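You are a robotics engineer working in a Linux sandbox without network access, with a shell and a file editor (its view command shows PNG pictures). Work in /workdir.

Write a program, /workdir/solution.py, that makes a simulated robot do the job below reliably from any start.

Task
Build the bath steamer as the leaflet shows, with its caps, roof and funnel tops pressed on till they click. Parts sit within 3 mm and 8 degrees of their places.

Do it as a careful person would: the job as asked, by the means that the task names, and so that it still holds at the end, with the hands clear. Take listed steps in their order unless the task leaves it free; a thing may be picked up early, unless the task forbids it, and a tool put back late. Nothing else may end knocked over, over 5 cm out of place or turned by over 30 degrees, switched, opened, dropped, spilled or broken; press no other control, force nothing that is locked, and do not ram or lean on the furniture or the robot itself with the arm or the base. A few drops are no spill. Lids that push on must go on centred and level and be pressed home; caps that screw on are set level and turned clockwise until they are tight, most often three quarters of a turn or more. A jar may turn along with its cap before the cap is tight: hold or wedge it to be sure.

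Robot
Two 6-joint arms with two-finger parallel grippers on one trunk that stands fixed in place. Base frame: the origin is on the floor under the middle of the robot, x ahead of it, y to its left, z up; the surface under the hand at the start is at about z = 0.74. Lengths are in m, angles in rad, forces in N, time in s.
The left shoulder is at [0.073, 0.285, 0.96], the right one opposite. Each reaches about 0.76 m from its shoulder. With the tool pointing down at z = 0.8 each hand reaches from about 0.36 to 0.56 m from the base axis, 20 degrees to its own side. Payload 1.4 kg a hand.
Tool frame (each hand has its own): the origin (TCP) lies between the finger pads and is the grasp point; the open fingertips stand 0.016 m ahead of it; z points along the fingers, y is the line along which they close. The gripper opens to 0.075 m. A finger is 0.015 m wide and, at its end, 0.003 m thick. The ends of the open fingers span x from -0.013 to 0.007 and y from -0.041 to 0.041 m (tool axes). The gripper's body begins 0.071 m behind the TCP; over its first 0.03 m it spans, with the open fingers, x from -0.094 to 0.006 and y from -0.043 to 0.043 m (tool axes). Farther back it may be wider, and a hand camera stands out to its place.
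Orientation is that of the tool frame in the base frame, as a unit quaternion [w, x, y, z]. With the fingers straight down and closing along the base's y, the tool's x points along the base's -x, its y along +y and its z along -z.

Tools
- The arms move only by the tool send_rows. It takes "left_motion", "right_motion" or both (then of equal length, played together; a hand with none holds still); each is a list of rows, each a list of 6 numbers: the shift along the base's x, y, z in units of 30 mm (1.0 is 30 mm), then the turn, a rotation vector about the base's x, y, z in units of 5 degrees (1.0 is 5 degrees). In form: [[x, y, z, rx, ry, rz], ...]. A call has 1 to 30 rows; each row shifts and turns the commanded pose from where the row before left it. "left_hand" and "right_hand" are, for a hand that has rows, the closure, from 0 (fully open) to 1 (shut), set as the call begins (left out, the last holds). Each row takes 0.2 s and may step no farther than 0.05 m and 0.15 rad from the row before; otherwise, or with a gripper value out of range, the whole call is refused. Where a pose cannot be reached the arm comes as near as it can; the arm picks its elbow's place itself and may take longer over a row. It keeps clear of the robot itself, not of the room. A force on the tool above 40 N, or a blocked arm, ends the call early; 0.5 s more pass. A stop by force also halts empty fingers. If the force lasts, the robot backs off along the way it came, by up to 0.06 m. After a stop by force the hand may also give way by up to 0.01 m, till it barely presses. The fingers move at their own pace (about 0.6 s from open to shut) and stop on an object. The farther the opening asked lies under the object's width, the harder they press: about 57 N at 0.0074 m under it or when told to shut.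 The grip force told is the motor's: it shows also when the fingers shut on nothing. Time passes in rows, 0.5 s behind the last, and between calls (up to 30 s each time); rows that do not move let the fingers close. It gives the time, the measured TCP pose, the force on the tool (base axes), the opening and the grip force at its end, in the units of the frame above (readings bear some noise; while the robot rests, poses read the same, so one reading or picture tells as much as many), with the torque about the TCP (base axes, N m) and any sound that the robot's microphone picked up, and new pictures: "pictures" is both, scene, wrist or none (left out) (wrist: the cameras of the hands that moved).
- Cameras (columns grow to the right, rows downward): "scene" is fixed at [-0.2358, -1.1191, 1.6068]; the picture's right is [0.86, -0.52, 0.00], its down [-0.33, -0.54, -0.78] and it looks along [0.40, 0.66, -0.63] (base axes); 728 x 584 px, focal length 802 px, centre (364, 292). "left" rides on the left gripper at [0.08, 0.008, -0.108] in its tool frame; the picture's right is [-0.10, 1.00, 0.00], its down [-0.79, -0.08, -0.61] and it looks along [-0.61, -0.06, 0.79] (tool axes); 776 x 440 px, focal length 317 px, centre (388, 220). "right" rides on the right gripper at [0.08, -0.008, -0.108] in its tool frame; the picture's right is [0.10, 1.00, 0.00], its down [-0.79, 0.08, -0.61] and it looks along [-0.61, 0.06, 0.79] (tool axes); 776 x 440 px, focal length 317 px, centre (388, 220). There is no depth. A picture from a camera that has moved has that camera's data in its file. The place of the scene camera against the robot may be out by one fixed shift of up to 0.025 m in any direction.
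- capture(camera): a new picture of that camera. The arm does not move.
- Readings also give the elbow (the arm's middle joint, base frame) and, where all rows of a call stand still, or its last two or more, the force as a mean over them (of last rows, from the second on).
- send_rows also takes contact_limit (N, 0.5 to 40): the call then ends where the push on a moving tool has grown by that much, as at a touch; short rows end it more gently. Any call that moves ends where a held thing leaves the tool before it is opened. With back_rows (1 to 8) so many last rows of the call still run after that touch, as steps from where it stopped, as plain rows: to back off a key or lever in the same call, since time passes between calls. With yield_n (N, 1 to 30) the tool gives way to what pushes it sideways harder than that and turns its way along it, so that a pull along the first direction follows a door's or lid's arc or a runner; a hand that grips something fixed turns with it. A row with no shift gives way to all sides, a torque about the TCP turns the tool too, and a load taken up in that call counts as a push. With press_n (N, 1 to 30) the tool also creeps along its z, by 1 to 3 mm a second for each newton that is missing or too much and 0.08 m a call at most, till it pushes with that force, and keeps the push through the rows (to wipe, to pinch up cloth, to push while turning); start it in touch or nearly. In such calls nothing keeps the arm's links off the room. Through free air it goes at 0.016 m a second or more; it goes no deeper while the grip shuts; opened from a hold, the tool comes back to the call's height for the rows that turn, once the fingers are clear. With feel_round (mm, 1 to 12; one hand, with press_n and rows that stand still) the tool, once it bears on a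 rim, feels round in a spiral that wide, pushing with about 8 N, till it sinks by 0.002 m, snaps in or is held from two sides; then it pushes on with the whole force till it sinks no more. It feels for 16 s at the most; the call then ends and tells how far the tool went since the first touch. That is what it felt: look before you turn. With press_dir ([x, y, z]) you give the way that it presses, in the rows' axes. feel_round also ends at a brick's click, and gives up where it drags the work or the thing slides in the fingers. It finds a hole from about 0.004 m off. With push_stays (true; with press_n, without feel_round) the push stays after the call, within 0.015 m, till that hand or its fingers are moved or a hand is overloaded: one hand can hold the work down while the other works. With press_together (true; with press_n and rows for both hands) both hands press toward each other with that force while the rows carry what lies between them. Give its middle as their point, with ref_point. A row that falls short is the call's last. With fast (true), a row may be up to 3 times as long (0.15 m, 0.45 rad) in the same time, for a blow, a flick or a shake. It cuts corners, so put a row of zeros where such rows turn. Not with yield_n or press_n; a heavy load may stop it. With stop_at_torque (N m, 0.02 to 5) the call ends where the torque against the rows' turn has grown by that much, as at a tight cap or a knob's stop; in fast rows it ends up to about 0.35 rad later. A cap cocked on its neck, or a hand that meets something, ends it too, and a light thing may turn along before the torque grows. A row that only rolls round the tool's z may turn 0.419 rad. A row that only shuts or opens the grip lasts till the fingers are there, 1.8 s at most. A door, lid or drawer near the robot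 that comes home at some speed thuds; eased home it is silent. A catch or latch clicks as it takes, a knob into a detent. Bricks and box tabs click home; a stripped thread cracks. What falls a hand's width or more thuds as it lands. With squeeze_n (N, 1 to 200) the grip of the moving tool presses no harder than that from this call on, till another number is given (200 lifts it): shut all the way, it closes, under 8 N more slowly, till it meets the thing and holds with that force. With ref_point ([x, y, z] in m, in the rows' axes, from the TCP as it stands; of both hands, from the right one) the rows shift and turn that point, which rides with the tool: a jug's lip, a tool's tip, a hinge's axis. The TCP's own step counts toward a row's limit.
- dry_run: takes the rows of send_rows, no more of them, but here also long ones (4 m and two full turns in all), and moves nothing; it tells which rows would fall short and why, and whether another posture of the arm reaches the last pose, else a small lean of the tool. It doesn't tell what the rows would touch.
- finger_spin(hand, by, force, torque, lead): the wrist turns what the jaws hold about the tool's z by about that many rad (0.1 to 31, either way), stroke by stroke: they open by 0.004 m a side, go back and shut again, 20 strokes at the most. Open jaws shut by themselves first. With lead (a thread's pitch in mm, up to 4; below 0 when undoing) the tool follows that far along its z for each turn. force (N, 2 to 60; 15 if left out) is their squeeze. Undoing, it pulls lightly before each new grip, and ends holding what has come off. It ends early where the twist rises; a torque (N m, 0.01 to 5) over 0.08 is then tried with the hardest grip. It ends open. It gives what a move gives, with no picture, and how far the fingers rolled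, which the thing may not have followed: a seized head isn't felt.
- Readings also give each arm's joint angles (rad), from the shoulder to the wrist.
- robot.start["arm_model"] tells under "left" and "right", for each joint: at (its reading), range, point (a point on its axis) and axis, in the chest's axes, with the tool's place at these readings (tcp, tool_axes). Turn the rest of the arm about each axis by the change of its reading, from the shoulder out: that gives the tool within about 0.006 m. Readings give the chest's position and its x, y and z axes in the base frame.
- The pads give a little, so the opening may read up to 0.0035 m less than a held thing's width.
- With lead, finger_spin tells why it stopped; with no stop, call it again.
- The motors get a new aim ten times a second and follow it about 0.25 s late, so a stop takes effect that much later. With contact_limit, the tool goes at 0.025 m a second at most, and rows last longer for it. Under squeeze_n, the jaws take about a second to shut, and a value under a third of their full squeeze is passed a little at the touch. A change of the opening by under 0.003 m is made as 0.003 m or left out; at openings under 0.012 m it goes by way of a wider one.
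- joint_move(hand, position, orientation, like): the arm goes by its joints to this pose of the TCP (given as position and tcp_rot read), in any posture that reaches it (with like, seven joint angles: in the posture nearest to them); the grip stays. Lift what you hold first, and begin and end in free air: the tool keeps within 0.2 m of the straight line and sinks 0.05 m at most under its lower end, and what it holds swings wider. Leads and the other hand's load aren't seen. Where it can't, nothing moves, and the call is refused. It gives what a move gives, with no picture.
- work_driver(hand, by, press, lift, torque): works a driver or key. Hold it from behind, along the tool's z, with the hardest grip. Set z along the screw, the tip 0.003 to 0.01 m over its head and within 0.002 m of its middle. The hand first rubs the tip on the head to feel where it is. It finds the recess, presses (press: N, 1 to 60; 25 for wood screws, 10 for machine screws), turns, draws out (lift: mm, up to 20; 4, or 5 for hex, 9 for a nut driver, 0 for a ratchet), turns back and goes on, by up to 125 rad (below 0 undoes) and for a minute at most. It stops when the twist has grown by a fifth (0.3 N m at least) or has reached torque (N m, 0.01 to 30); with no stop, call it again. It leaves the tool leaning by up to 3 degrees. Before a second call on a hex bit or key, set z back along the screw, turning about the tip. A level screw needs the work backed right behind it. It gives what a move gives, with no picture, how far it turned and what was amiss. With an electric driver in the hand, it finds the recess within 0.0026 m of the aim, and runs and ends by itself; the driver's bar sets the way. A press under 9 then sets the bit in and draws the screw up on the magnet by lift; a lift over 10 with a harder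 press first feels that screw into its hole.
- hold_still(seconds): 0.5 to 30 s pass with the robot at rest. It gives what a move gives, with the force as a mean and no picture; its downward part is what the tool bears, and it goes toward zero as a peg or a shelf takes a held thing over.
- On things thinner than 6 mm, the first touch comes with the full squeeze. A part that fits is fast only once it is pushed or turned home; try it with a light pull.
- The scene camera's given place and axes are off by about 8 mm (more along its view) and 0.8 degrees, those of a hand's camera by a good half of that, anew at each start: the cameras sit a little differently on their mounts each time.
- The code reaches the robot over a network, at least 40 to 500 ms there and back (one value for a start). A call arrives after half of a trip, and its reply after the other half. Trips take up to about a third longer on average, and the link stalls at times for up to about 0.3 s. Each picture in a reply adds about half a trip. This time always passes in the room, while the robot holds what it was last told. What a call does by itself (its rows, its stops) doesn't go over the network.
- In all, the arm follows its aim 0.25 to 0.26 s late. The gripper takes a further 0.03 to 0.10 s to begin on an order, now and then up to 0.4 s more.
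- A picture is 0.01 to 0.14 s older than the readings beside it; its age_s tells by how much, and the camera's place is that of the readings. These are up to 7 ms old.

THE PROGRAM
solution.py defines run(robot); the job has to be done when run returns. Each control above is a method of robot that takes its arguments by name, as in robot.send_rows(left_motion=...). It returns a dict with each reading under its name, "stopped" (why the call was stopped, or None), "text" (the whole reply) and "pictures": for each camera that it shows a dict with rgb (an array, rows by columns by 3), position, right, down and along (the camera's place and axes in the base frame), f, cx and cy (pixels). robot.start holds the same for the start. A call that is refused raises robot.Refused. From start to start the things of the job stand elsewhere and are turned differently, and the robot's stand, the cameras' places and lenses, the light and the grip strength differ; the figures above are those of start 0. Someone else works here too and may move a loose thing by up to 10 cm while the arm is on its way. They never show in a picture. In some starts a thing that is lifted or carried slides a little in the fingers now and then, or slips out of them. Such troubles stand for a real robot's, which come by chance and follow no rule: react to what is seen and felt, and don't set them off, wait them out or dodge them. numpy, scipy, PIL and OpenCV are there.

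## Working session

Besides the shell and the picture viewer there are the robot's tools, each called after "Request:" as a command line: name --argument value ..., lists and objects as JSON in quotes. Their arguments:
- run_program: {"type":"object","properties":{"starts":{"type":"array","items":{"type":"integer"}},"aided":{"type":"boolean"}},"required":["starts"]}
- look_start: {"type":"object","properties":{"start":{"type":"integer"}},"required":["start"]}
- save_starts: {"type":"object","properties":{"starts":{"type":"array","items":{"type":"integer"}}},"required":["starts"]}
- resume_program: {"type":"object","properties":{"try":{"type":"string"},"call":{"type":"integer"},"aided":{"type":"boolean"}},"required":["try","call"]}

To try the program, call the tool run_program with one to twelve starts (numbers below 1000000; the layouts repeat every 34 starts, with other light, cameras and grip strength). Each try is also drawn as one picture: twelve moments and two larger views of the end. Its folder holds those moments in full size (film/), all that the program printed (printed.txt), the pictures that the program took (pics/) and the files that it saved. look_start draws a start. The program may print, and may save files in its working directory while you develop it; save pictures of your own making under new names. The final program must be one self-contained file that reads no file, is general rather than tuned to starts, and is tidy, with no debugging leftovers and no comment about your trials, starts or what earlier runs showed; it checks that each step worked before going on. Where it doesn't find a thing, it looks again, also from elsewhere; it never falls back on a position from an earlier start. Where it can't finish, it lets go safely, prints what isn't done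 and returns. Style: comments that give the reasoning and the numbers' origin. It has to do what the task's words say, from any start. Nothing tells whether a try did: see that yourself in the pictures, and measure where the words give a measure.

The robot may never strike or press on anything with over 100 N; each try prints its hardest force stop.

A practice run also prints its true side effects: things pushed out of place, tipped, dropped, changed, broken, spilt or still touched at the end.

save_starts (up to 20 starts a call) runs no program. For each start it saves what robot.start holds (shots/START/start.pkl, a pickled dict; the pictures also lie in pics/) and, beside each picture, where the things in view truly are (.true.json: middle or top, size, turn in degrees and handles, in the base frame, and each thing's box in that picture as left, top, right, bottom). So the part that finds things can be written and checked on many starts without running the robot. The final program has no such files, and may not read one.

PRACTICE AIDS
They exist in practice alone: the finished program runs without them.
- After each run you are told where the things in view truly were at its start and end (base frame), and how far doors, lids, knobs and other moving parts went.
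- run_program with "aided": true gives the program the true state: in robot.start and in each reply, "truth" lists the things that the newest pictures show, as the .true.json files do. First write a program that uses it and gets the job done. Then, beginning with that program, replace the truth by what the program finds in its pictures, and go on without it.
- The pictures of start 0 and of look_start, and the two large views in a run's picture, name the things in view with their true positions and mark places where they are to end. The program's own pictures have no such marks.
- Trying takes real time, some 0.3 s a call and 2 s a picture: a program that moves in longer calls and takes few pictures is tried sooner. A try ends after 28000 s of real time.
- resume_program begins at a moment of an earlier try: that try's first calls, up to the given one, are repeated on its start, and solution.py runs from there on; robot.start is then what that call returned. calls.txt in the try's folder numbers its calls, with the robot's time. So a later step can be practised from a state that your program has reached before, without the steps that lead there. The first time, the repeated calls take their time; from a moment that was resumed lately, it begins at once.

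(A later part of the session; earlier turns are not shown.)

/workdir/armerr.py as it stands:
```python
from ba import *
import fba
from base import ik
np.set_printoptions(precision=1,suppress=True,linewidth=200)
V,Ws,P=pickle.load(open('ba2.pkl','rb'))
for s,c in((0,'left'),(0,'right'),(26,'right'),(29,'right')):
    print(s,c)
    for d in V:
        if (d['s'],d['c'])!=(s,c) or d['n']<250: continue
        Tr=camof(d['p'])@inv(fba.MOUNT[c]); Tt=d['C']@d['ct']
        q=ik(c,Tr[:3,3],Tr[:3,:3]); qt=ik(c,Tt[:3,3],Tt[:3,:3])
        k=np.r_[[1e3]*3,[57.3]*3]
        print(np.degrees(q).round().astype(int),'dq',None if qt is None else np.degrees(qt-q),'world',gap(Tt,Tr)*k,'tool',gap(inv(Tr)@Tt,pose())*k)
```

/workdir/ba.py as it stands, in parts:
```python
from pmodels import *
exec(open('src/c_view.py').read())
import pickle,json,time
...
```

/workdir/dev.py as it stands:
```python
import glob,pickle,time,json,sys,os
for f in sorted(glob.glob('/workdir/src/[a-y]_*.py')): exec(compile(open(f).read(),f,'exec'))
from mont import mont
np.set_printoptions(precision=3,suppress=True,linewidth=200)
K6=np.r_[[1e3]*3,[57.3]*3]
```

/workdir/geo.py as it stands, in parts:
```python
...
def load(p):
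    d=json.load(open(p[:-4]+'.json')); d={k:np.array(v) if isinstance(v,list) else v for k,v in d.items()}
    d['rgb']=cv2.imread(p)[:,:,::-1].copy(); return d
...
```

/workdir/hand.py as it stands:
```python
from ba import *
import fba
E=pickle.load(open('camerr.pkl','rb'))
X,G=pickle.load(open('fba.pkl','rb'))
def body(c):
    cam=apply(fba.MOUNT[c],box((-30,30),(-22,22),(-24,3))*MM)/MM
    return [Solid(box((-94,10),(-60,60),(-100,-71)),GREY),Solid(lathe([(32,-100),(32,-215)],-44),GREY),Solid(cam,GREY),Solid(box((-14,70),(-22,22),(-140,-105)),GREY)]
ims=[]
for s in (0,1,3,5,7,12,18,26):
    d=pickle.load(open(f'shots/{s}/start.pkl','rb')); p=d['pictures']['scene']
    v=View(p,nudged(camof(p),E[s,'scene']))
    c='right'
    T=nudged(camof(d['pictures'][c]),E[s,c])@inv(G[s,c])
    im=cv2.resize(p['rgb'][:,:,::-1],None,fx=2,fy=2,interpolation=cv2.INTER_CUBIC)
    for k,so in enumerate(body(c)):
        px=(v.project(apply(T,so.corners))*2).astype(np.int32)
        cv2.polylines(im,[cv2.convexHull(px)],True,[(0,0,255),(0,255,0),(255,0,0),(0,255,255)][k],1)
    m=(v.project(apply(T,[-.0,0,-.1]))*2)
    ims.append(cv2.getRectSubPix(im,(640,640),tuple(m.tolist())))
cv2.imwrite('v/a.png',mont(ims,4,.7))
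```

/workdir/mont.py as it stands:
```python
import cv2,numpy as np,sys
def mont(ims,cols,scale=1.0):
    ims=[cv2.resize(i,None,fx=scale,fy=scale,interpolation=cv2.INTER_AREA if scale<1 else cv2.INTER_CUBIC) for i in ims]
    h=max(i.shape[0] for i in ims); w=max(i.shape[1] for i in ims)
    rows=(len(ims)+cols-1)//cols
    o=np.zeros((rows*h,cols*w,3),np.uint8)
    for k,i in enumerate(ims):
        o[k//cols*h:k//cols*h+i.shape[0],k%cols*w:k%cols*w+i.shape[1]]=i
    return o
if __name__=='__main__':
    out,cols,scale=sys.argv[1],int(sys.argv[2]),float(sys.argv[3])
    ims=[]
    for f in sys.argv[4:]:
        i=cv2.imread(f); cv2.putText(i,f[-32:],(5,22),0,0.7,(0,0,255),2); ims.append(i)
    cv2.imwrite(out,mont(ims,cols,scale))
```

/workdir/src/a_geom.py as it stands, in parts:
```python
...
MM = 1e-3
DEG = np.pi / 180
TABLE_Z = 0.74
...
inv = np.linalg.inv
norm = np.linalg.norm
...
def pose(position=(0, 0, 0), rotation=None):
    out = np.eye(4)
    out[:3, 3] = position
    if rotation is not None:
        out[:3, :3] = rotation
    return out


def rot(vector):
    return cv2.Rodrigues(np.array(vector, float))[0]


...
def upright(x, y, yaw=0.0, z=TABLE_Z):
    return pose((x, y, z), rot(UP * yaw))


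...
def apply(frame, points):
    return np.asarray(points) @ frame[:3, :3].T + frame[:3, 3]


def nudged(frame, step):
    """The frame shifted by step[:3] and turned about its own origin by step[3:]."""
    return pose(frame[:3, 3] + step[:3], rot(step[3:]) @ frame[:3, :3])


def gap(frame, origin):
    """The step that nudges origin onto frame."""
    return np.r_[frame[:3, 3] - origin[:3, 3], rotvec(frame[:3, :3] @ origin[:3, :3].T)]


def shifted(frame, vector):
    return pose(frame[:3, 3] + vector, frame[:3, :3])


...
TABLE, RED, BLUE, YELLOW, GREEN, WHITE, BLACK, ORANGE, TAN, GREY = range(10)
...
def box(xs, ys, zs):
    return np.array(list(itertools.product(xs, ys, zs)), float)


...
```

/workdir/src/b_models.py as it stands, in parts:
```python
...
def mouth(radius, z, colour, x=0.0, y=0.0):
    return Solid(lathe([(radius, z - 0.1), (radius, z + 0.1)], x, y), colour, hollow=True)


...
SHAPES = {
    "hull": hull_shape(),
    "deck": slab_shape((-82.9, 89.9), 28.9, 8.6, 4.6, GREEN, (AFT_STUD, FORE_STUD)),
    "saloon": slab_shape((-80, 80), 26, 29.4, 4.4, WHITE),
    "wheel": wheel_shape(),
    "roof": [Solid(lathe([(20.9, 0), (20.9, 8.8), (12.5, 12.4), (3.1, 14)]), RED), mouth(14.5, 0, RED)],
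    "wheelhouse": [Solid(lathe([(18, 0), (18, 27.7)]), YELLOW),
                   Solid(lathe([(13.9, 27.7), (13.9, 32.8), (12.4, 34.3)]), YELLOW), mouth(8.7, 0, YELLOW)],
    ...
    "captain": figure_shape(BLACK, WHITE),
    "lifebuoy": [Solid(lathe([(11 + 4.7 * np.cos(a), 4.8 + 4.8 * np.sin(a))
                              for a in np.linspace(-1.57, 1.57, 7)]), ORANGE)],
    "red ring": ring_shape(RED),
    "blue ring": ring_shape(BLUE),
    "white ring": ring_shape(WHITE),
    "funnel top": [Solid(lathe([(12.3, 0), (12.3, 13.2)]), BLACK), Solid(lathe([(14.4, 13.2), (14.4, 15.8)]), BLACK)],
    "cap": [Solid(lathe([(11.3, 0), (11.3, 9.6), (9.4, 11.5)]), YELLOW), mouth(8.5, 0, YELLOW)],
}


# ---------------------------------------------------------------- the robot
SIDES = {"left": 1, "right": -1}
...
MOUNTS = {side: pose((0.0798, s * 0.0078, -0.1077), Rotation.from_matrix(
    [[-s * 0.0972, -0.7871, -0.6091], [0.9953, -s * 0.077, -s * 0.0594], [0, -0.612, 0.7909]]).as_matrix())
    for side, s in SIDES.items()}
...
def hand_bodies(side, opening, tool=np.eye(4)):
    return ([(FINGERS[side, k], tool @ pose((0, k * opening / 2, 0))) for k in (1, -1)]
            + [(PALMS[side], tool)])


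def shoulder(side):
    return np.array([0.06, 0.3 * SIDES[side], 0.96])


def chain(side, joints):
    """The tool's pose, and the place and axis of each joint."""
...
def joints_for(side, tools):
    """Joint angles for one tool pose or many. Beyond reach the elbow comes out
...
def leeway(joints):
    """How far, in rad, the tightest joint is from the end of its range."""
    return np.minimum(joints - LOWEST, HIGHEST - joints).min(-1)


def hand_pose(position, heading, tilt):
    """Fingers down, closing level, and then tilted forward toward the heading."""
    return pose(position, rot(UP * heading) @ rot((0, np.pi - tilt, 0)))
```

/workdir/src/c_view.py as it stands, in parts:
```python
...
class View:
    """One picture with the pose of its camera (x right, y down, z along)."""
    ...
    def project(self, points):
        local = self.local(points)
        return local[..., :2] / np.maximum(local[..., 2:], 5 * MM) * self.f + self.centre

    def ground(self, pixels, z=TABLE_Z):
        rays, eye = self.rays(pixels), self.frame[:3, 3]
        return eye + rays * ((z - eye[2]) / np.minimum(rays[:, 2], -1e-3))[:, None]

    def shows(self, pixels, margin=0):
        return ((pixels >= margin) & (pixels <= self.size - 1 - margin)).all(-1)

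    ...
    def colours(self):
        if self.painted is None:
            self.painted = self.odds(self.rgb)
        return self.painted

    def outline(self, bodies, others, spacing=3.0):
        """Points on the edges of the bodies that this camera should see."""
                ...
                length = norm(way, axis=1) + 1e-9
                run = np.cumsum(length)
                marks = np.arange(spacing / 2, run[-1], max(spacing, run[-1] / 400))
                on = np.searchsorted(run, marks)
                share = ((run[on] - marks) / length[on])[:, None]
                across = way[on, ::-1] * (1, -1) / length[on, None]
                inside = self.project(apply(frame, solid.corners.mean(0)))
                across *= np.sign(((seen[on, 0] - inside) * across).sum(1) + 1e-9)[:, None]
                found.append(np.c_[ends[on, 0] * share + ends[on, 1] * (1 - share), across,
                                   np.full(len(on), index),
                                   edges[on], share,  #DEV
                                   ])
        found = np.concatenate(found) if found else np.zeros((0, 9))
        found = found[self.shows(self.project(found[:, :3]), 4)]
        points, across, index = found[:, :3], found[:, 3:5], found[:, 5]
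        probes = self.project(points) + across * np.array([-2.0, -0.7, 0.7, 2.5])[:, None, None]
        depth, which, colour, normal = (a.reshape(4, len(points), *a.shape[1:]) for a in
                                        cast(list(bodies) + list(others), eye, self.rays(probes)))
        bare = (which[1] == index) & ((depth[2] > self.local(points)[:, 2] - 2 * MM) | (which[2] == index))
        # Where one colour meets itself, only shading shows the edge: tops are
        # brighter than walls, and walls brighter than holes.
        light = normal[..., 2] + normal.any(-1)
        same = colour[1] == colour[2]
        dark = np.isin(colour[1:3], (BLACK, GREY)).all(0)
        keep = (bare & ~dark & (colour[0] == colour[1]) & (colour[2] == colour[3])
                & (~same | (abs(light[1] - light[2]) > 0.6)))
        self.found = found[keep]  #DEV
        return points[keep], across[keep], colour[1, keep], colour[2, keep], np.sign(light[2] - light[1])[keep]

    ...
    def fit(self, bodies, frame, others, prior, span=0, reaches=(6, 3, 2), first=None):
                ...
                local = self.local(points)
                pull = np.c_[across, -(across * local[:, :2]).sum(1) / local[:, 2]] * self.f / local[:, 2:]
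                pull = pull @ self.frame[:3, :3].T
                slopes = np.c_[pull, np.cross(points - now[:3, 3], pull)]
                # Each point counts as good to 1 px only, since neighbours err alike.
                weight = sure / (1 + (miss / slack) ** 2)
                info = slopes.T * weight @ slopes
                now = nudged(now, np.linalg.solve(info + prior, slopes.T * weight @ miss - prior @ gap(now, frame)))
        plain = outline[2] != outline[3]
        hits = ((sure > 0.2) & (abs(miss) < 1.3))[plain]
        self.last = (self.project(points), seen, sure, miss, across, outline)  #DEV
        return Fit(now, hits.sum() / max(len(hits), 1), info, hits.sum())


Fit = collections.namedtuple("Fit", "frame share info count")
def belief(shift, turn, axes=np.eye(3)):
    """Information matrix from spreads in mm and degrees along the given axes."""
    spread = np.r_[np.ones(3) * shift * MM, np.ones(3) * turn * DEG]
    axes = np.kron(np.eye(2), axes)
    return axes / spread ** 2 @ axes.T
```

```bash
cd /workdir && python3 - <<'E'
import re
s=open('src/c_view.py').read()
s=s.replace('''                found.append(np.c_[ends[on, 0] * share + ends[on, 1] * (1 - share), across,
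                                   np.full(len(on), index),
                                   edges[on], share,  #DEV
                                   ])
        found = np.concatenate(found) if found else np.zeros((0, 9))''','''                found.append(np.c_[ends[on, 0] * share + ends[on, 1] * (1 - share), across, np.full(len(on), index)])
        found = np.concatenate(found) if found else np.zeros((0, 6))''')
s=s.replace("        self.found = found[keep]  #DEV\n","")
s=s.replace('''        plain = outline[2] != outline[3]
        hits = ((sure > 0.2) & (abs(miss) < 1.3))[plain]
''','''        hits = sure / (1 + (miss / 1.3) ** 4)
        plain = outline[2] != outline[3]
''').replace("return Fit(now, hits.sum() / max(len(hits), 1), info, hits.sum())","return Fit(now, hits[plain].sum() / max(plain.sum(), 8), info, hits.sum())")
open('src/c_view.py','w').write(s)
E
mkdir -p old && cp src/a_geom.py old/ && mv ba0.pkl ba1.pkl col.pkl colstat.py fing.py reach.py tab.py top.py rect.py ba3.py armerr.py armfit.py hand.py camerr.py old/
cat > src/d_world.py <<'E'


# ---------------------------------------------------------------- where things are

KIT = ("hull", "deck", "saloon", "wheel", "roof", "wheelhouse", "mast", "sailor", "captain", "lifebuoy",
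       *2 * ("red ring", "blue ring", "white ring", "funnel top", "cap"))
# The table as a grid of 1 cm cells.
CELL, CORNER, GRID = 0.01, np.array([-0.2, -1.0]), (130, 180)
CELLS = box(*(CORNER[i] + CELL * np.arange(GRID[i]) for i in (0, 1)), [TABLE_Z])
FOUND = 0.5        # share of its outline that a picture must show of a thing


def lever(arm):
    """Turns a rigid body's step at one point into its step at that point plus arm."""
    out = np.eye(6)
    out[:3, 3:] = np.cross(np.eye(3), arm).T
    return out


class Thing:
    def __init__(self, kind, slot):
        self.kind, self.solids, self.slot = kind, SHAPES[kind], slot
        self.frame = None      # None while it is not found or is in a hand
        self.seat = None       # its place on the steamer, once it is there
        self.last = None       # where it was when it went missing

    def __repr__(self):
        return self.kind


class World:
    """A Kalman filter over the poses of all things and the errors of both arms.

    An arm's readings are off by degrees, but repeatably so. Its 24 numbers are
    offsets of its joints, of its base and of its tool, which leave about 0.5 mm
    and 0.2 degrees unexplained, and that rest, which fades as the arm moves on.
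    """
    ARM_SPREAD = np.r_[np.array([1.2, 1.2, 1.2, 2.0, 2.0, 3.0]) * DEG,
                       [8 * MM] * 3, [0.8 * DEG] * 3, [2.5 * MM] * 3, [0.3 * DEG] * 3,
                       [0.7 * MM] * 3, [0.2 * DEG] * 3]

    def __init__(self):
        self.slots = {"left": slice(0, 24), "right": slice(24, 48)}
        self.errors = {side: np.zeros(24) for side in SIDES}
        self.looked = {side: np.eye(4) for side in SIDES}
        self.things = [Thing(kind, slice(48 + 6 * i, 54 + 6 * i)) for i, kind in enumerate(KIT)]
        self.hull = self.things[0]
        self.start_over()

    def start_over(self):
        """Keep the estimates but forget how sure they were."""
        self.spread = np.diag(np.r_[self.ARM_SPREAD, self.ARM_SPREAD, np.zeros(6 * len(KIT))] ** 2)
        self.bare = np.zeros(len(CELLS), bool)
        for thing in self.known():
            self.put(thing, thing.frame, resting(thing.kind, thing.frame))

    def known(self, but=None):
        return [thing for thing in self.things if thing.frame is not None and thing is not but]

    def bodies(self, but=None):
        return [(thing.solids, thing.frame) for thing in self.known(but)]

    def steamer(self):
        return [thing for thing in self.known() if thing.seat or thing is self.hull]

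    def tool(self, side, read):
        """The true pose of a tool that reads so, and its slopes by the arm's errors."""
        joints, base, own, rest = self.errors[side].reshape(4, 6)
        angles = joints_for(side, read)
        tool, places, axes = chain(side, angles + joints)
        tool = tool @ inv(chain(side, angles)[0]) @ read      # a pose beyond reach stays so
        pivot = shoulder(side) + (0.27, 0, 0)
        tool = shifted(pose(base[:3], rot(base[3:])) @ shifted(tool, -pivot), pivot)
        tool = nudged(tool @ pose(own[:3], rot(own[3:])), rest)
        return tool, np.c_[np.c_[np.cross(axes, tool[:3, 3] - places), axes].T, lever(tool[:3, 3] - pivot),
                           np.kron(np.eye(2), tool[:3, :3]), np.eye(6)]

    def reading(self, side, tool):
        """What the arm reads when its tool truly has this pose."""
        read = tool
        for _ in range(3):
            read = read @ inv(self.tool(side, read)[0]) @ tool
        return read

    def put(self, thing, frame, prior=None):
        """Set a thing's pose anew, or with None take it off the map."""
        if thing.frame is not None:
            thing.last = thing.frame
        thing.frame = frame
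        self.spread[thing.slot] = self.spread[:, thing.slot] = 0
        if frame is not None:
            self.spread[thing.slot, thing.slot] = inv(prior)

    def loosen(self, things, prior):
        """Allow that these things have moved as one body."""
        ways = np.zeros((len(self.spread), 6))
        for thing in things:
            ways[thing.slot] = lever(thing.frame[:3, 3] - things[0].frame[:3, 3])
        self.spread += ways @ inv(prior) @ ways.T

    def arrive(self, side, read):
        step = gap(read, self.looked[side])
        kept = 0.97 * np.exp(-norm(step[:3]) / 0.15 - norm(step[3:]) / 0.5)
        rest = slice(self.slots[side].stop - 6, self.slots[side].stop)
        self.looked[side] = read
        self.errors[side][-6:] *= kept
        self.spread[rest] *= kept
        self.spread[:, rest] *= kept
        self.spread[rest, rest] += np.diag((1 - kept ** 2) * self.ARM_SPREAD[-6:] ** 2)

    def update(self, slopes, info, pull):
        """Take in a measurement of slopes @ state, given in information form."""
        shared = self.spread @ slopes.T
        # No fit is truer than the shapes are, about 0.15 mm.
        gain = shared @ inv(np.eye(6) + info @ (slopes @ shared + inv(belief(0.15, 0.1))))
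        step = gain @ pull
        self.spread -= gain @ info @ shared.T
        self.spread = (self.spread + self.spread.T) / 2
        for side in SIDES:
            self.errors[side] += step[self.slots[side]]
        for thing in self.known():
            thing.frame = nudged(thing.frame, step[thing.slot])


def rests(kind):
    """The poses in which a part can lie on the table, its upright one first."""
    over, aside, along = (np.pi, 0, 0), (np.pi / 2, 0, 0), (0, np.pi / 2, 0)
    turns = {"deck": (), "hull": (), "lifebuoy": (), "wheel": (), "roof": (over,), "saloon": (aside,),
             "mast": (aside, np.negative(aside)), "cap": (over, along), "funnel top": (over, along),
             "wheelhouse": (over, along)}.get(kind, (along,))
    corners = np.concatenate([solid.corners for solid in SHAPES[kind] if not solid.hollow])
    return [pose((0, 0, -(corners @ rot(turn)[2]).min()), rot(turn)) for turn in ((0, 0, 0), *turns)]


def resting(kind, frame):
    """What is known of a thing just from its lying on the table; the wheel may also roll."""
    axes = frame[:3, :3] if kind == "wheel" else np.eye(3)
    return belief((30, 30, 0.3), (0.3, 8 if kind == "wheel" else 0.3, 15), axes)


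class Look:
    """One picture from a hand, and what it tells about the world."""

    def __init__(self, world, side, picture, mount, opening):
        self.world, self.side, self.mount, self.opening = world, side, mount, opening
        axes = Rotation.from_matrix(np.c_[picture["right"], picture["down"], picture["along"]])
        self.read = pose(picture["position"], axes.as_matrix()) @ inv(MOUNTS[side])
        world.arrive(side, self.read)
        self.view = View(picture, world.tool(side, self.read)[0] @ mount)
        self.load, self.seen, self.missed = [], set(), set()
        self.aim()

    def aim(self):
        self.tool, self.slopes = self.world.tool(self.side, self.read)
        self.view.frame = self.tool @ self.mount

    def others(self, thing=None):
        return (hand_bodies(self.side, self.opening, self.tool) + self.world.bodies(thing)
                + [(solids, self.tool @ place) for solids, place in self.load])

    def exposed(self, thing):
        """How much of a thing's outline (0 to 1) nothing should hide."""
        body = [(thing.solids, thing.frame)]
        corners = apply(thing.frame, np.concatenate([solid.corners for solid in thing.solids]))
        within = self.view.shows(self.view.project(corners), 4).mean()
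        if not within or norm(self.view.local(thing.frame[:3, 3])) > 0.6:
            return 0.0
        alone, among = (self.view.outline(body, others, 5.0) for others in ([], self.others(thing)))
        return within * len(among[0]) / max(len(alone[0]), 8)

    def relation(self, thing):
        """Slopes of a thing's pose against the camera by the filter's state."""
        slopes = np.zeros((6, len(self.world.spread)))
        slopes[:, thing.slot] = np.eye(6)
        slopes[:, self.world.slots[self.side]] = -lever(thing.frame[:3, 3] - self.tool[:3, 3]) @ self.slopes
        return slopes

    def match(self, thing, span=0, reaches=(5, 3, 2)):
        """Fit a thing near where it is believed to be; gives the fit and its pull."""
        slopes = self.relation(thing)
        prior = inv(slopes @ self.world.spread @ slopes.T + inv(belief((3, 3, 0.3), (0.3, 0.3, 3))))
        fit = self.view.fit([(thing.solids, np.eye(4))], thing.frame, self.others(thing), prior, span, reaches)
        return fit, (fit.info + prior) @ gap(fit.frame, thing.frame)

    def accept(self, thing, fit, pull):
        slopes = self.relation(thing)
        step = gap(fit.frame, thing.frame)
        if step @ inv(slopes @ self.world.spread @ slopes.T + inv(belief(0.4, (0.5, 0.5, 30)))) @ step > 16:
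            # Too far off to blame the arm: the thing itself has been shifted.
            group = self.world.steamer() if thing is self.world.hull else [thing]
            self.world.loosen(group, belief((10, 10, 0.1), (0.1, 0.1, 5)))
            log("shifted", thing, step * K6)  #DEV
        self.world.update(slopes, fit.info, pull)
        self.seen.add(thing)
        self.aim()

    def follow(self):
        """Measure every known thing that is in view."""
        for thing in self.world.known():
            exposed = self.exposed(thing)
            if exposed < (0.08 if thing.kind in ("hull", "deck", "saloon") else 0.4):
                continue
            fit, pull = self.match(thing)
            if fit.share < 0.7:
                fit, pull = max((fit, pull), self.match(thing, 24, (8, 5, 3, 2)), key=lambda m: m[0].share)
            note(self, thing, fit, exposed)  #DEV
            if fit.share > FOUND:
                self.accept(thing, fit, pull)
            elif exposed > 0.6:
                self.missed.add(thing)
        pixels = self.view.project(CELLS)
        shown = np.flatnonzero(self.view.shows(pixels) & (norm(self.view.local(CELLS), axis=1) < 0.75))
        table = cv2.erode(cv2.blur(self.view.colours[..., TABLE], (3, 3)), np.ones((3, 3)))
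        self.world.bare[shown] |= table[tuple(pixels[shown, ::-1].round().astype(int).T)] > 0.7

    def silhouette(self, bodies):
        mask = np.zeros(self.view.size[::-1], np.uint8)
        for solids, frame in bodies:
            for solid in solids:
                corners = apply(frame, solid.corners)
                if self.view.local(corners)[:, 2].min() > 5 * MM:
                    cv2.fillConvexPoly(mask, cv2.convexHull(self.view.project(corners).round().astype(np.int32)), 1)
        return mask

    def guesses(self, kind, free, fallen):
        """Poses in which a part would make one of the patches of its main colour, best first."""
        view, colour = self.view, SHAPES[kind][0].colour
        corners = np.concatenate([solid.corners for solid in SHAPES[kind] if solid.colour == colour])
        middle = (corners.min(0) + corners.max(0)) / 2
        mask = cv2.morphologyEx(np.uint8(view.colours[..., colour] > 0.5) * free, cv2.MORPH_OPEN, np.ones((3, 3)))
        mask = cv2.morphologyEx(mask, cv2.MORPH_CLOSE, np.ones((15, 15) if kind == "lifebuoy" else (5, 5)))
        found = []
        for contour in cv2.findContours(mask, cv2.RETR_LIST, cv2.CHAIN_APPROX_SIMPLE)[0]:
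            patch = cv2.convexHull(contour).astype(np.float32)
            area, centre = moments(patch)
            local = view.local(view.ground(centre, TABLE_Z + 0.015)[0])
            width = np.sqrt(area) * local[2] / view.f
            if area < 60 or norm(local) > 0.55 or not 0.1 < width / np.ptp(corners, axis=0).max() < 1.6:
                continue
            for number, rest in enumerate(rests(kind)[:None if fallen else 1]):
                tries = []
                level = TABLE_Z + apply(rest, middle)[2]
                for yaw in np.arange(0, 1 if kind in ROUND and abs(rest[2, 2]) > 0.9 else 360, 10) * DEG:
                    frame = upright(*view.ground(centre, level)[0, :2], yaw) @ rest
                    for _ in range(3):
                        shape = cv2.convexHull(view.project(apply(frame, corners)).astype(np.float32))
                        own, own_centre = moments(shape)
                        frame = shifted(frame, np.subtract(*view.ground([centre, own_centre], level)))
                    both = cv2.intersectConvexConvex(patch, shape)[0]
                    tries.append((both / (area + own - both), frame))
                peaks = [t for i, t in enumerate(tries) if tries[i - 1][0] <= t[0] >= tries[(i + 1) % len(tries)][0]]
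                found += [(*t, number) for t in sorted(peaks, key=lambda t: -t[0])[:4] if t[0] > 0.55]
        return sorted(found, key=lambda t: -t[0])[:8]

    def discover(self, wanted, fallen, least):
        """Look for missing things in whatever the known ones don't explain."""
        for thing in wanted:
            free = 1 - cv2.dilate(self.silhouette(self.others()), np.ones((5, 5)))
            tries = []
            for overlap, frame, rest in self.guesses(thing.kind, free, fallen):
                self.world.put(thing, frame, resting(thing.kind, frame))
                fit, pull = self.match(thing, 0, (10, 6, 3, 2))
                tries.append((fit.share * overlap ** 0.5 * (0.9 if rest else 1), frame, fit, pull))
                note(self, thing, fit, -overlap)  #DEV
                thing.frame = None
            score, frame, fit, pull = max(tries, key=lambda t: t[0], default=(0,) * 4)
            if score > least:
                self.world.put(thing, frame, resting(thing.kind, frame))
                self.accept(thing, fit, pull)


def moments(polygon):
    """Area and centre of a polygon."""
    m = cv2.moments(polygon)
    return m["m00"], np.array([m["m10"], m["m01"]]) / (m["m00"] + 1e-9)
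E
cat >> src/b_models.py <<'E'
E
python3 - <<'E'
s=open('/workdir/src/b_models.py').read()
s=s.replace('''mouth(8.5, 0, YELLOW)],
}
''','''mouth(8.5, 0, YELLOW)],
}
ROUND = set(SHAPES) - {"hull", "deck", "saloon", "wheel", "mast"}
''')
open('/workdir/src/b_models.py','w').write(s)
E
cat > build.py <<'E'
import glob,sys,re
# usage: build.py [final | extra.py]
arg=sys.argv[1] if len(sys.argv)>1 else None
s=''.join(open(f).read() for f in sorted(glob.glob('/workdir/src/[a-x]_*.py')))
if arg=='final': s=''.join(l for l in s.splitlines(True) if '#DEV' not in l)
else:
    s+=open('/workdir/src/y_dev.py').read()
    if arg: s+=open(arg).read()
compile(s,'solution.py','exec')
open('/workdir/solution.py','w').write(s); print(len(s.splitlines()),'lines')
E
cat > src/y_dev.py <<'E'

import pickle, time
K6=np.r_[[1e3]*3,[57.3]*3]
np.set_printoptions(precision=1,suppress=True,linewidth=200)
def log(*a):
    print(*[('%.2f'%x if isinstance(x,float) else x) for x in a])
NOTES=[]
def note(look,thing,fit,x):
    if hasattr(look.view,'last'): look.__dict__.setdefault('notes',[]).append((thing.kind,fit,x,look.view.last))
E
cat > x_survey.py <<'E'

def run(robot):
    L=[]
    rd=lambda r,s:pose(r[s+'_position'],Rotation.from_quat(np.roll(r[s+'_tcp_rot'],-1)).as_matrix())
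    cmd={s:rd(robot.start,s) for s in SIDES}
    def go(ts,**k):
        def rows(s,n):
            a,r,h,t=ts[s]; T=hand_pose(shoulder(s)+(r*np.cos(a*DEG),r*np.sin(a*DEG),.01),(a+h)*DEG,t*DEG)
            assert leeway(joints_for(s,T))>0,(s,ts[s],joints_for(s,T))
            P=[chain(s,q)[0] for q in np.linspace(joints_for(s,cmd[s]),joints_for(s,T),n+1)]
            return np.array([gap(b,a) for a,b in zip(P,P[1:])]),T
        r=np.concatenate([rows(s,10)[0] for s in SIDES]); n=int(10*max(norm(r[:,:3],axis=1).max()/.042,norm(r[:,3:],axis=1).max()/.13))+1
        for s in SIDES:
            r,cmd[s]=rows(s,n); k[s+'_motion']=(r/np.repeat([.03,5*DEG],3)).tolist()+[[0]*6]*2
        r=robot.send_rows(pictures='wrist',**k); L.append(r)
        assert not r['stopped'],r['stopped']
    L.append(robot.start)
    go(dict(left=(8,.17,0,0),right=(-60,.19,0,0)),left_hand=.6,right_hand=.6)
    for l,r in(((-45,.2,0,0),(0,.17,0,0)),((-55,.33,0,0),(-55,.33,0,0)),((-25,.33,0,0),(-15,.33,0,0)),((3,.3,20,0),(40,.28,0,0)),((3,.4,20,5),(25,.36,0,0)),((2,.48,10,20),(25,.5,0,22)),((-15,.5,0,22),(0,.49,0,22)),((-38,.5,0,22),(-28,.5,0,22))):
        go(dict(left=l,right=r),left_hand=0,right_hand=0)
    for r in L:
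        for p in r['pictures'].values(): p['rgb']=cv2.imencode('.png',p['rgb'])[1]
    pickle.dump(L,open('log.pkl','wb'))
E
python3 build.py x_survey.py; df -h /workdir | tail -1
```

```text
820 lines
/dev/vda        252G  1.9G   80G   3% /
```

Request:
run_program --starts '[3,23]' --aided true

```text
start 3: the program ran to its end; ended at 25 s after 9 calls; force stops 0; side effects: none; picture: runs/008_start3/film.png
truly, at the start (base frame, m): steamer hull middle [0.512, -0.226, 0.806], turned -91.0 degrees; paddle wheel middle [0.508, 0.043, 0.766], turned -158.0 degrees; saloon middle [0.651, 0.09, 0.755], turned 179.0 degrees; upper deck middle [0.374, 0.149, 0.753], turned -120.0 degrees; wheelhouse middle [0.306, -0.075, 0.757], turned -37.0 degrees; lifebuoy middle [0.316, -0.291, 0.745], turned -64.0 degrees; red funnel ring middle [0.548, -0.557, 0.748], turned -85.0 degrees; blue funnel ring middle [0.481, -0.462, 0.748], turned -18.0 degrees; white funnel ring middle [0.488, -0.624, 0.748], turned -141.0 degrees; white funnel ring middle [0.325, -0.638, 0.748], turned -68.0 degrees; blue funnel ring middle [0.406, -0.198, 0.748], turned -56.0 degrees; red funnel ring middle [0.417, -0.635, 0.748], turned 174.0 degrees; toy captain middle [0.416, -0.443, 0.763], turned 21.0 degrees; toy sailor middle [0.346, -0.537, 0.763], turned -169.0 degrees; mast middle [0.368, -0.262, 0.788], turned -77.0 degrees; bearing cap middle [0.383, -0.074, 0.746], turned 180.0 degrees
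truly, at the end (base frame, m): steamer hull middle [0.512, -0.226, 0.806], turned -91.0 degrees; paddle wheel middle [0.508, 0.043, 0.766], turned -158.0 degrees; saloon middle [0.651, 0.09, 0.755], turned 179.0 degrees; upper deck middle [0.374, 0.149, 0.753], turned -120.0 degrees; wheelhouse middle [0.306, -0.075, 0.757], turned -37.0 degrees; lifebuoy middle [0.316, -0.291, 0.745], turned -64.0 degrees; red funnel ring middle [0.548, -0.557, 0.748], turned -85.0 degrees; blue funnel ring middle [0.481, -0.462, 0.748], turned -18.0 degrees; white funnel ring middle [0.488, -0.624, 0.748], turned -141.0 degrees; white funnel ring middle [0.325, -0.638, 0.748], turned -68.0 degrees; blue funnel ring middle [0.406, -0.198, 0.748], turned -56.0 degrees; red funnel ring middle [0.417, -0.635, 0.748], turned 174.0 degrees; toy captain middle [0.416, -0.443, 0.763], turned 21.0 degrees; toy sailor middle [0.346, -0.537, 0.763], turned -169.0 degrees; mast middle [0.368, -0.262, 0.788], turned -77.0 degrees; bearing cap middle [0.383, -0.074, 0.746], turned 180.0 degrees

start 23: the program ran to its end; ended at 22 s after 9 calls; force stops 0; side effects: none; picture: runs/008_start23/film.png
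truly, at the start (base frame, m): steamer hull middle [0.614, -0.051, 0.806], turned -69.0 degrees; paddle wheel middle [0.555, 0.263, 0.766], turned -162.0 degrees; saloon middle [0.655, 0.225, 0.755], turned -89.0 degrees; upper deck middle [0.438, 0.297, 0.753], turned -81.0 degrees; wheelhouse middle [0.38, 0.117, 0.757], turned -122.0 degrees; lifebuoy middle [0.453, -0.332, 0.745], turned 34.0 degrees; red funnel ring middle [0.467, -0.041, 0.748], turned -165.0 degrees; blue funnel ring middle [0.484, -0.263, 0.748], turned -93.0 degrees; white funnel ring middle [0.556, -0.38, 0.748], turned 141.0 degrees; white funnel ring middle [0.371, -0.095, 0.748], turned 46.0 degrees; blue funnel ring middle [0.527, -0.558, 0.748], turned 102.0 degrees; red funnel ring middle [0.537, -0.447, 0.748], turned -131.0 degrees; toy captain middle [0.436, -0.27, 0.763], turned 48.0 degrees; toy sailor middle [0.666, -0.299, 0.763], turned -153.0 degrees; mast middle [0.765, -0.331, 0.788], turned -104.0 degrees; bearing cap middle [0.712, 0.339, 0.746], turned -56.0 degrees
truly, at the end (base frame, m): steamer hull middle [0.614, -0.051, 0.806], turned -69.0 degrees; paddle wheel middle [0.555, 0.263, 0.766], turned -162.0 degrees; saloon middle [0.655, 0.225, 0.755], turned -89.0 degrees; upper deck middle [0.438, 0.297, 0.753], turned -81.0 degrees; wheelhouse middle [0.38, 0.117, 0.757], turned -122.0 degrees; lifebuoy middle [0.453, -0.332, 0.745], turned 34.0 degrees; red funnel ring middle [0.467, -0.041, 0.748], turned -165.0 degrees; blue funnel ring middle [0.484, -0.263, 0.748], turned -93.0 degrees; white funnel ring middle [0.556, -0.38, 0.748], turned 141.0 degrees; white funnel ring middle [0.371, -0.095, 0.748], turned 46.0 degrees; blue funnel ring middle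 [0.527, -0.558, 0.748], turned 102.0 degrees; red funnel ring middle [0.537, -0.447, 0.748], turned -131.0 degrees; toy captain middle [0.436, -0.27, 0.763], turned 48.0 degrees; toy sailor middle [0.666, -0.299, 0.763], turned -153.0 degrees; mast middle [0.765, -0.331, 0.788], turned -104.0 degrees; wheelhouse roof middle [0.465, 0.151, 0.747], turned 26.0 degrees
```

```bash
cd /workdir && cat >> dev.py <<'E'
NAMES={'steamer hull':'hull','paddle wheel':'wheel','saloon':'saloon','upper deck':'deck','wheelhouse':'wheelhouse','lifebuoy':'lifebuoy','red funnel ring':'red ring','blue funnel ring':'blue ring','white funnel ring':'white ring','toy captain':'captain','toy sailor':'sailor','mast':'mast','bearing cap':'cap','wheelhouse roof':'roof','funnel top':'funnel top'}
def truepose(t):
    n=NAMES[t['name']]; T=upright(*t['centre'][:2],t['yaw']*DEG)@rests(n)[0]
    if n=='mast': T=T@pose((.010,0,0))
    if n=='deck': T=T@pose((-.0021,0,0))
    return n,T
def drawlook(look,s=2):
    im=cv2.resize(look.view.rgb[:,:,::-1].clip(0,255).astype('u1'),None,fx=s,fy=s,interpolation=cv2.INTER_CUBIC)
    for kind,fit,x,last in getattr(look,'notes',[]):
        if x<0 and fit.share<.4: continue
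        for a,b,su,m in zip(*last[:4]):
            cv2.circle(im,tuple(((a+.5)*s).astype(int).tolist()),1,(0,255,0) if su>.2 and abs(m)<1 else (0,0,255) if su>.2 else (255,0,255),-1)
        cv2.putText(im,'%s %.2f'%(kind,fit.share),tuple((last[0].min(0)*s).astype(int).tolist()),0,.5,(0,0,0),1)
    return im
E
cat > t2.py <<'E'
from dev import *
def calib(side,pics):
    f=pose(); prior=belief(4,.3)
    for i,(p,w) in enumerate(pics):
        v=View(p,MOUNTS[side]); B=hand_bodies(side,w)
        if i==0:
            r=v.fit(B,f,[],prior,30,(14,10,6,4,3,2))
        else: r=v.fit(B,f,[],prior,0,(4,3,2))
        f=r.frame; prior=prior+r.info; print(side,gap(f,pose())*K6,r.share)
    return inv(f)@MOUNTS[side]
E
cat > t3.py <<'E'
from dev import *
for run in sys.argv[1:]:
    L=pickle.load(open(run+'/log.pkl','rb'))
    for r in L:
        for p in r['pictures'].values(): p['rgb']=cv2.imdecode(p['rgb'],1)
    W=World(); M={}
    for side in SIDES:
        f=pose(); prior=belief(4,.3)
        for i in(0,1):
            v=Look(W,side,L[i]['pictures'][side],MOUNTS[side],0).view; v.frame=MOUNTS[side]
            r=v.fit(hand_bodies(side,L[i][side+'_grip_width']),f,[],prior,*((30,(14,10,6,4,3,2)) if i==0 else (0,(4,3,2))))
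            f=r.frame; prior=prior+r.info; log(side,gap(f,pose())*K6,r.share)
        M[side]=inv(f)@MOUNTS[side]
    ims=[]
    for ps in range(2):
        for i,r in enumerate(L):
            for side in SIDES:
                t=time.time(); k=Look(W,side,r['pictures'][side],M[side],r[side+'_grip_width']); k.follow(); t1=time.time()
                k.discover([t for t in W.things if t.frame is None],False,.65 if ps==0 else .5)
                log(i,side,t1-t,time.time()-t1,' '.join('%s%s:%.2f'%('+' if x<0 else '',a[:7],f.share) for a,f,x,_ in getattr(k,'notes',[]) if (f.share>.35 if x<0 else f.share<.7 and ps)))
                if ps: ims.append(drawlook(k))
        if ps==0: W.start_over()
    tr={(t['name'],tuple(t['centre'])):t for r in L for t in r['truth'] if t['name'] in NAMES}
    for t in tr.values():
        n,T=truepose(t); c=[gap(x.frame,T)*K6 for x in W.known() if x.kind==n]
        print(n,min(c,key=lambda g:norm(g[:2]))[[0,1,2]+([] if n in ROUND else [5])].round(1) if c else None,end='; ')
    print('missing',[t for t in W.things if t.frame is None])
    for i,m in enumerate(ims): cv2.imwrite(f'v/s{i}.png',m)
    cv2.imwrite('v/a.png',mont([ims[12],ims[15],ims[16],cv2.resize(np.dstack([W.bare.reshape(GRID)[::-1,::-1].astype('u1')*255]*3),None,fx=6,fy=6,interpolation=0)],2,.6))
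E
python3 t3.py runs/008_start23
```

```text
left [ 6.412 -1.596 -5.708  0.329  0.258 -0.028] 0.78
left [ 6.433 -1.532 -5.618  0.417  0.26   0.119] 0.72
right [-3.286 -1.906  5.212  0.452 -0.065 -0.199] 0.84
right [-3.296 -1.904  5.279  0.452 -0.138 -0.193] 0.60
0 left 0.20 0.34 +deck:0.87 +deck:0.87 +roof:0.72 +wheelho:0.84 +captain:0.80 +blue ri:0.96 +white r:0.75 +funnel :0.94 +cap:0.94
0 right 0.26 0.13 +red rin:0.82 +blue ri:0.96 +white r:0.78 +funnel :0.94
shifted roof [ 0.156 -4.403  0.789 -0.074 -0.004 -0.557]
shifted wheelhouse [ 0.824 -4.223  1.197 -0.149  0.1    0.715]
1 left 0.29 0.04 
1 right 0.30 0.05 +lifebuo:0.53
shifted roof [-0.516  5.321 -0.165  0.035 -0.001  0.825]
2 left 0.28 0.26 +wheel:0.57 +wheel:0.55 +red rin:0.83
2 right 0.29 0.03 +lifebuo:0.60
shifted wheelhouse [-1.237  3.995  0.077 -0.054 -0.088  3.031]
3 left 0.29 0.06 
3 right 0.24 0.04 +lifebuo:0.57
4 left 0.37 0.42 +hull:0.80 +hull:0.36 +wheel:0.68 +wheel:0.67 +cap:0.89
4 right 0.37 0.05 +lifebuo:0.59
5 left 0.45 0.05 
5 right 0.36 0.04 +lifebuo:0.56
6 left 0.35 0.09 +saloon:0.88 +saloon:0.88
6 right 0.42 0.06 +sailor:0.90 +lifebuo:0.60
7 left 0.29 0.05 
7 right 0.46 0.12 +mast:0.63 +mast:0.74 +mast:0.57
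8 left 0.33 0.00 
8 right 0.31 0.00 
9 left 0.39 0.00 
9 right 0.31 0.00 
0 left 0.53 0.00 hull:0.70
0 right 0.28 0.00 
shifted roof [ 0.057 -5.185  1.144 -0.127 -0.049 -1.591]
shifted wheelhouse [ 0.474 -4.687  1.136 -0.147  0.053  0.671]
1 left 0.38 0.00 wheel:0.65 white r:0.68
1 right 0.28 0.02 +lifebuo:0.55
shifted wheel [-0.377  5.811 -0.034  0.257 -0.725 -1.511]
shifted roof [-0.575  4.925 -0.07   0.006 -0.045  0.779]
2 left 0.49 0.00 wheel:0.65 white r:0.68
2 right 0.31 0.00 lifebuo:0.59
shifted wheelhouse [-0.814  3.404 -0.063 -0.033 -0.108  0.093]
3 left 0.48 0.00 hull:0.68 lifebuo:0.60
3 right 0.27 0.00 lifebuo:0.59
4 left 0.58 0.00 wheel:0.67 roof:0.67 white r:0.65
4 right 0.44 0.00 lifebuo:0.57
5 left 0.46 0.00 wheel:0.63
5 right 0.43 0.00 lifebuo:0.58
6 left 0.41 0.00 wheel:0.70
6 right 0.45 0.00 lifebuo:0.59
7 left 0.28 0.00 
7 right 0.48 0.00 
8 left 0.29 0.00 
8 right 0.28 0.00 
9 left 0.40 0.00 lifebuo:0.70 white r:0.63
9 right 0.27 0.00 
hull [-1.4  0.6  0.  -0.3]; wheel [  -1.1    0.9    0.1 -179.7]; saloon [-1.8  0.5 -0.  -0. ]; deck [  -1.    -3.9   -0.2 -179.7]; wheelhouse [-2.3  0.7  0.2]; lifebuoy [-1.5 -0.1  0.1]; red ring [-2.   0.3  0.1]; blue ring [-1.6  0.4 -0.1]; white ring [-2.2 -0.2 -0. ]; white ring [-2.2  0.7  0.2]; blue ring [-1.4 -0.6 -0.1]; red ring [-1.8 -0.2 -0. ]; captain [-1.9  0.3  0. ]; sailor [-1.4 -0.2 -0.1]; mast [-1.5  0.2  0.  -0.9]; cap [-1.7  0.7 -0.1]; cap [-1.6  0.9 -0. ]; missing []
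```

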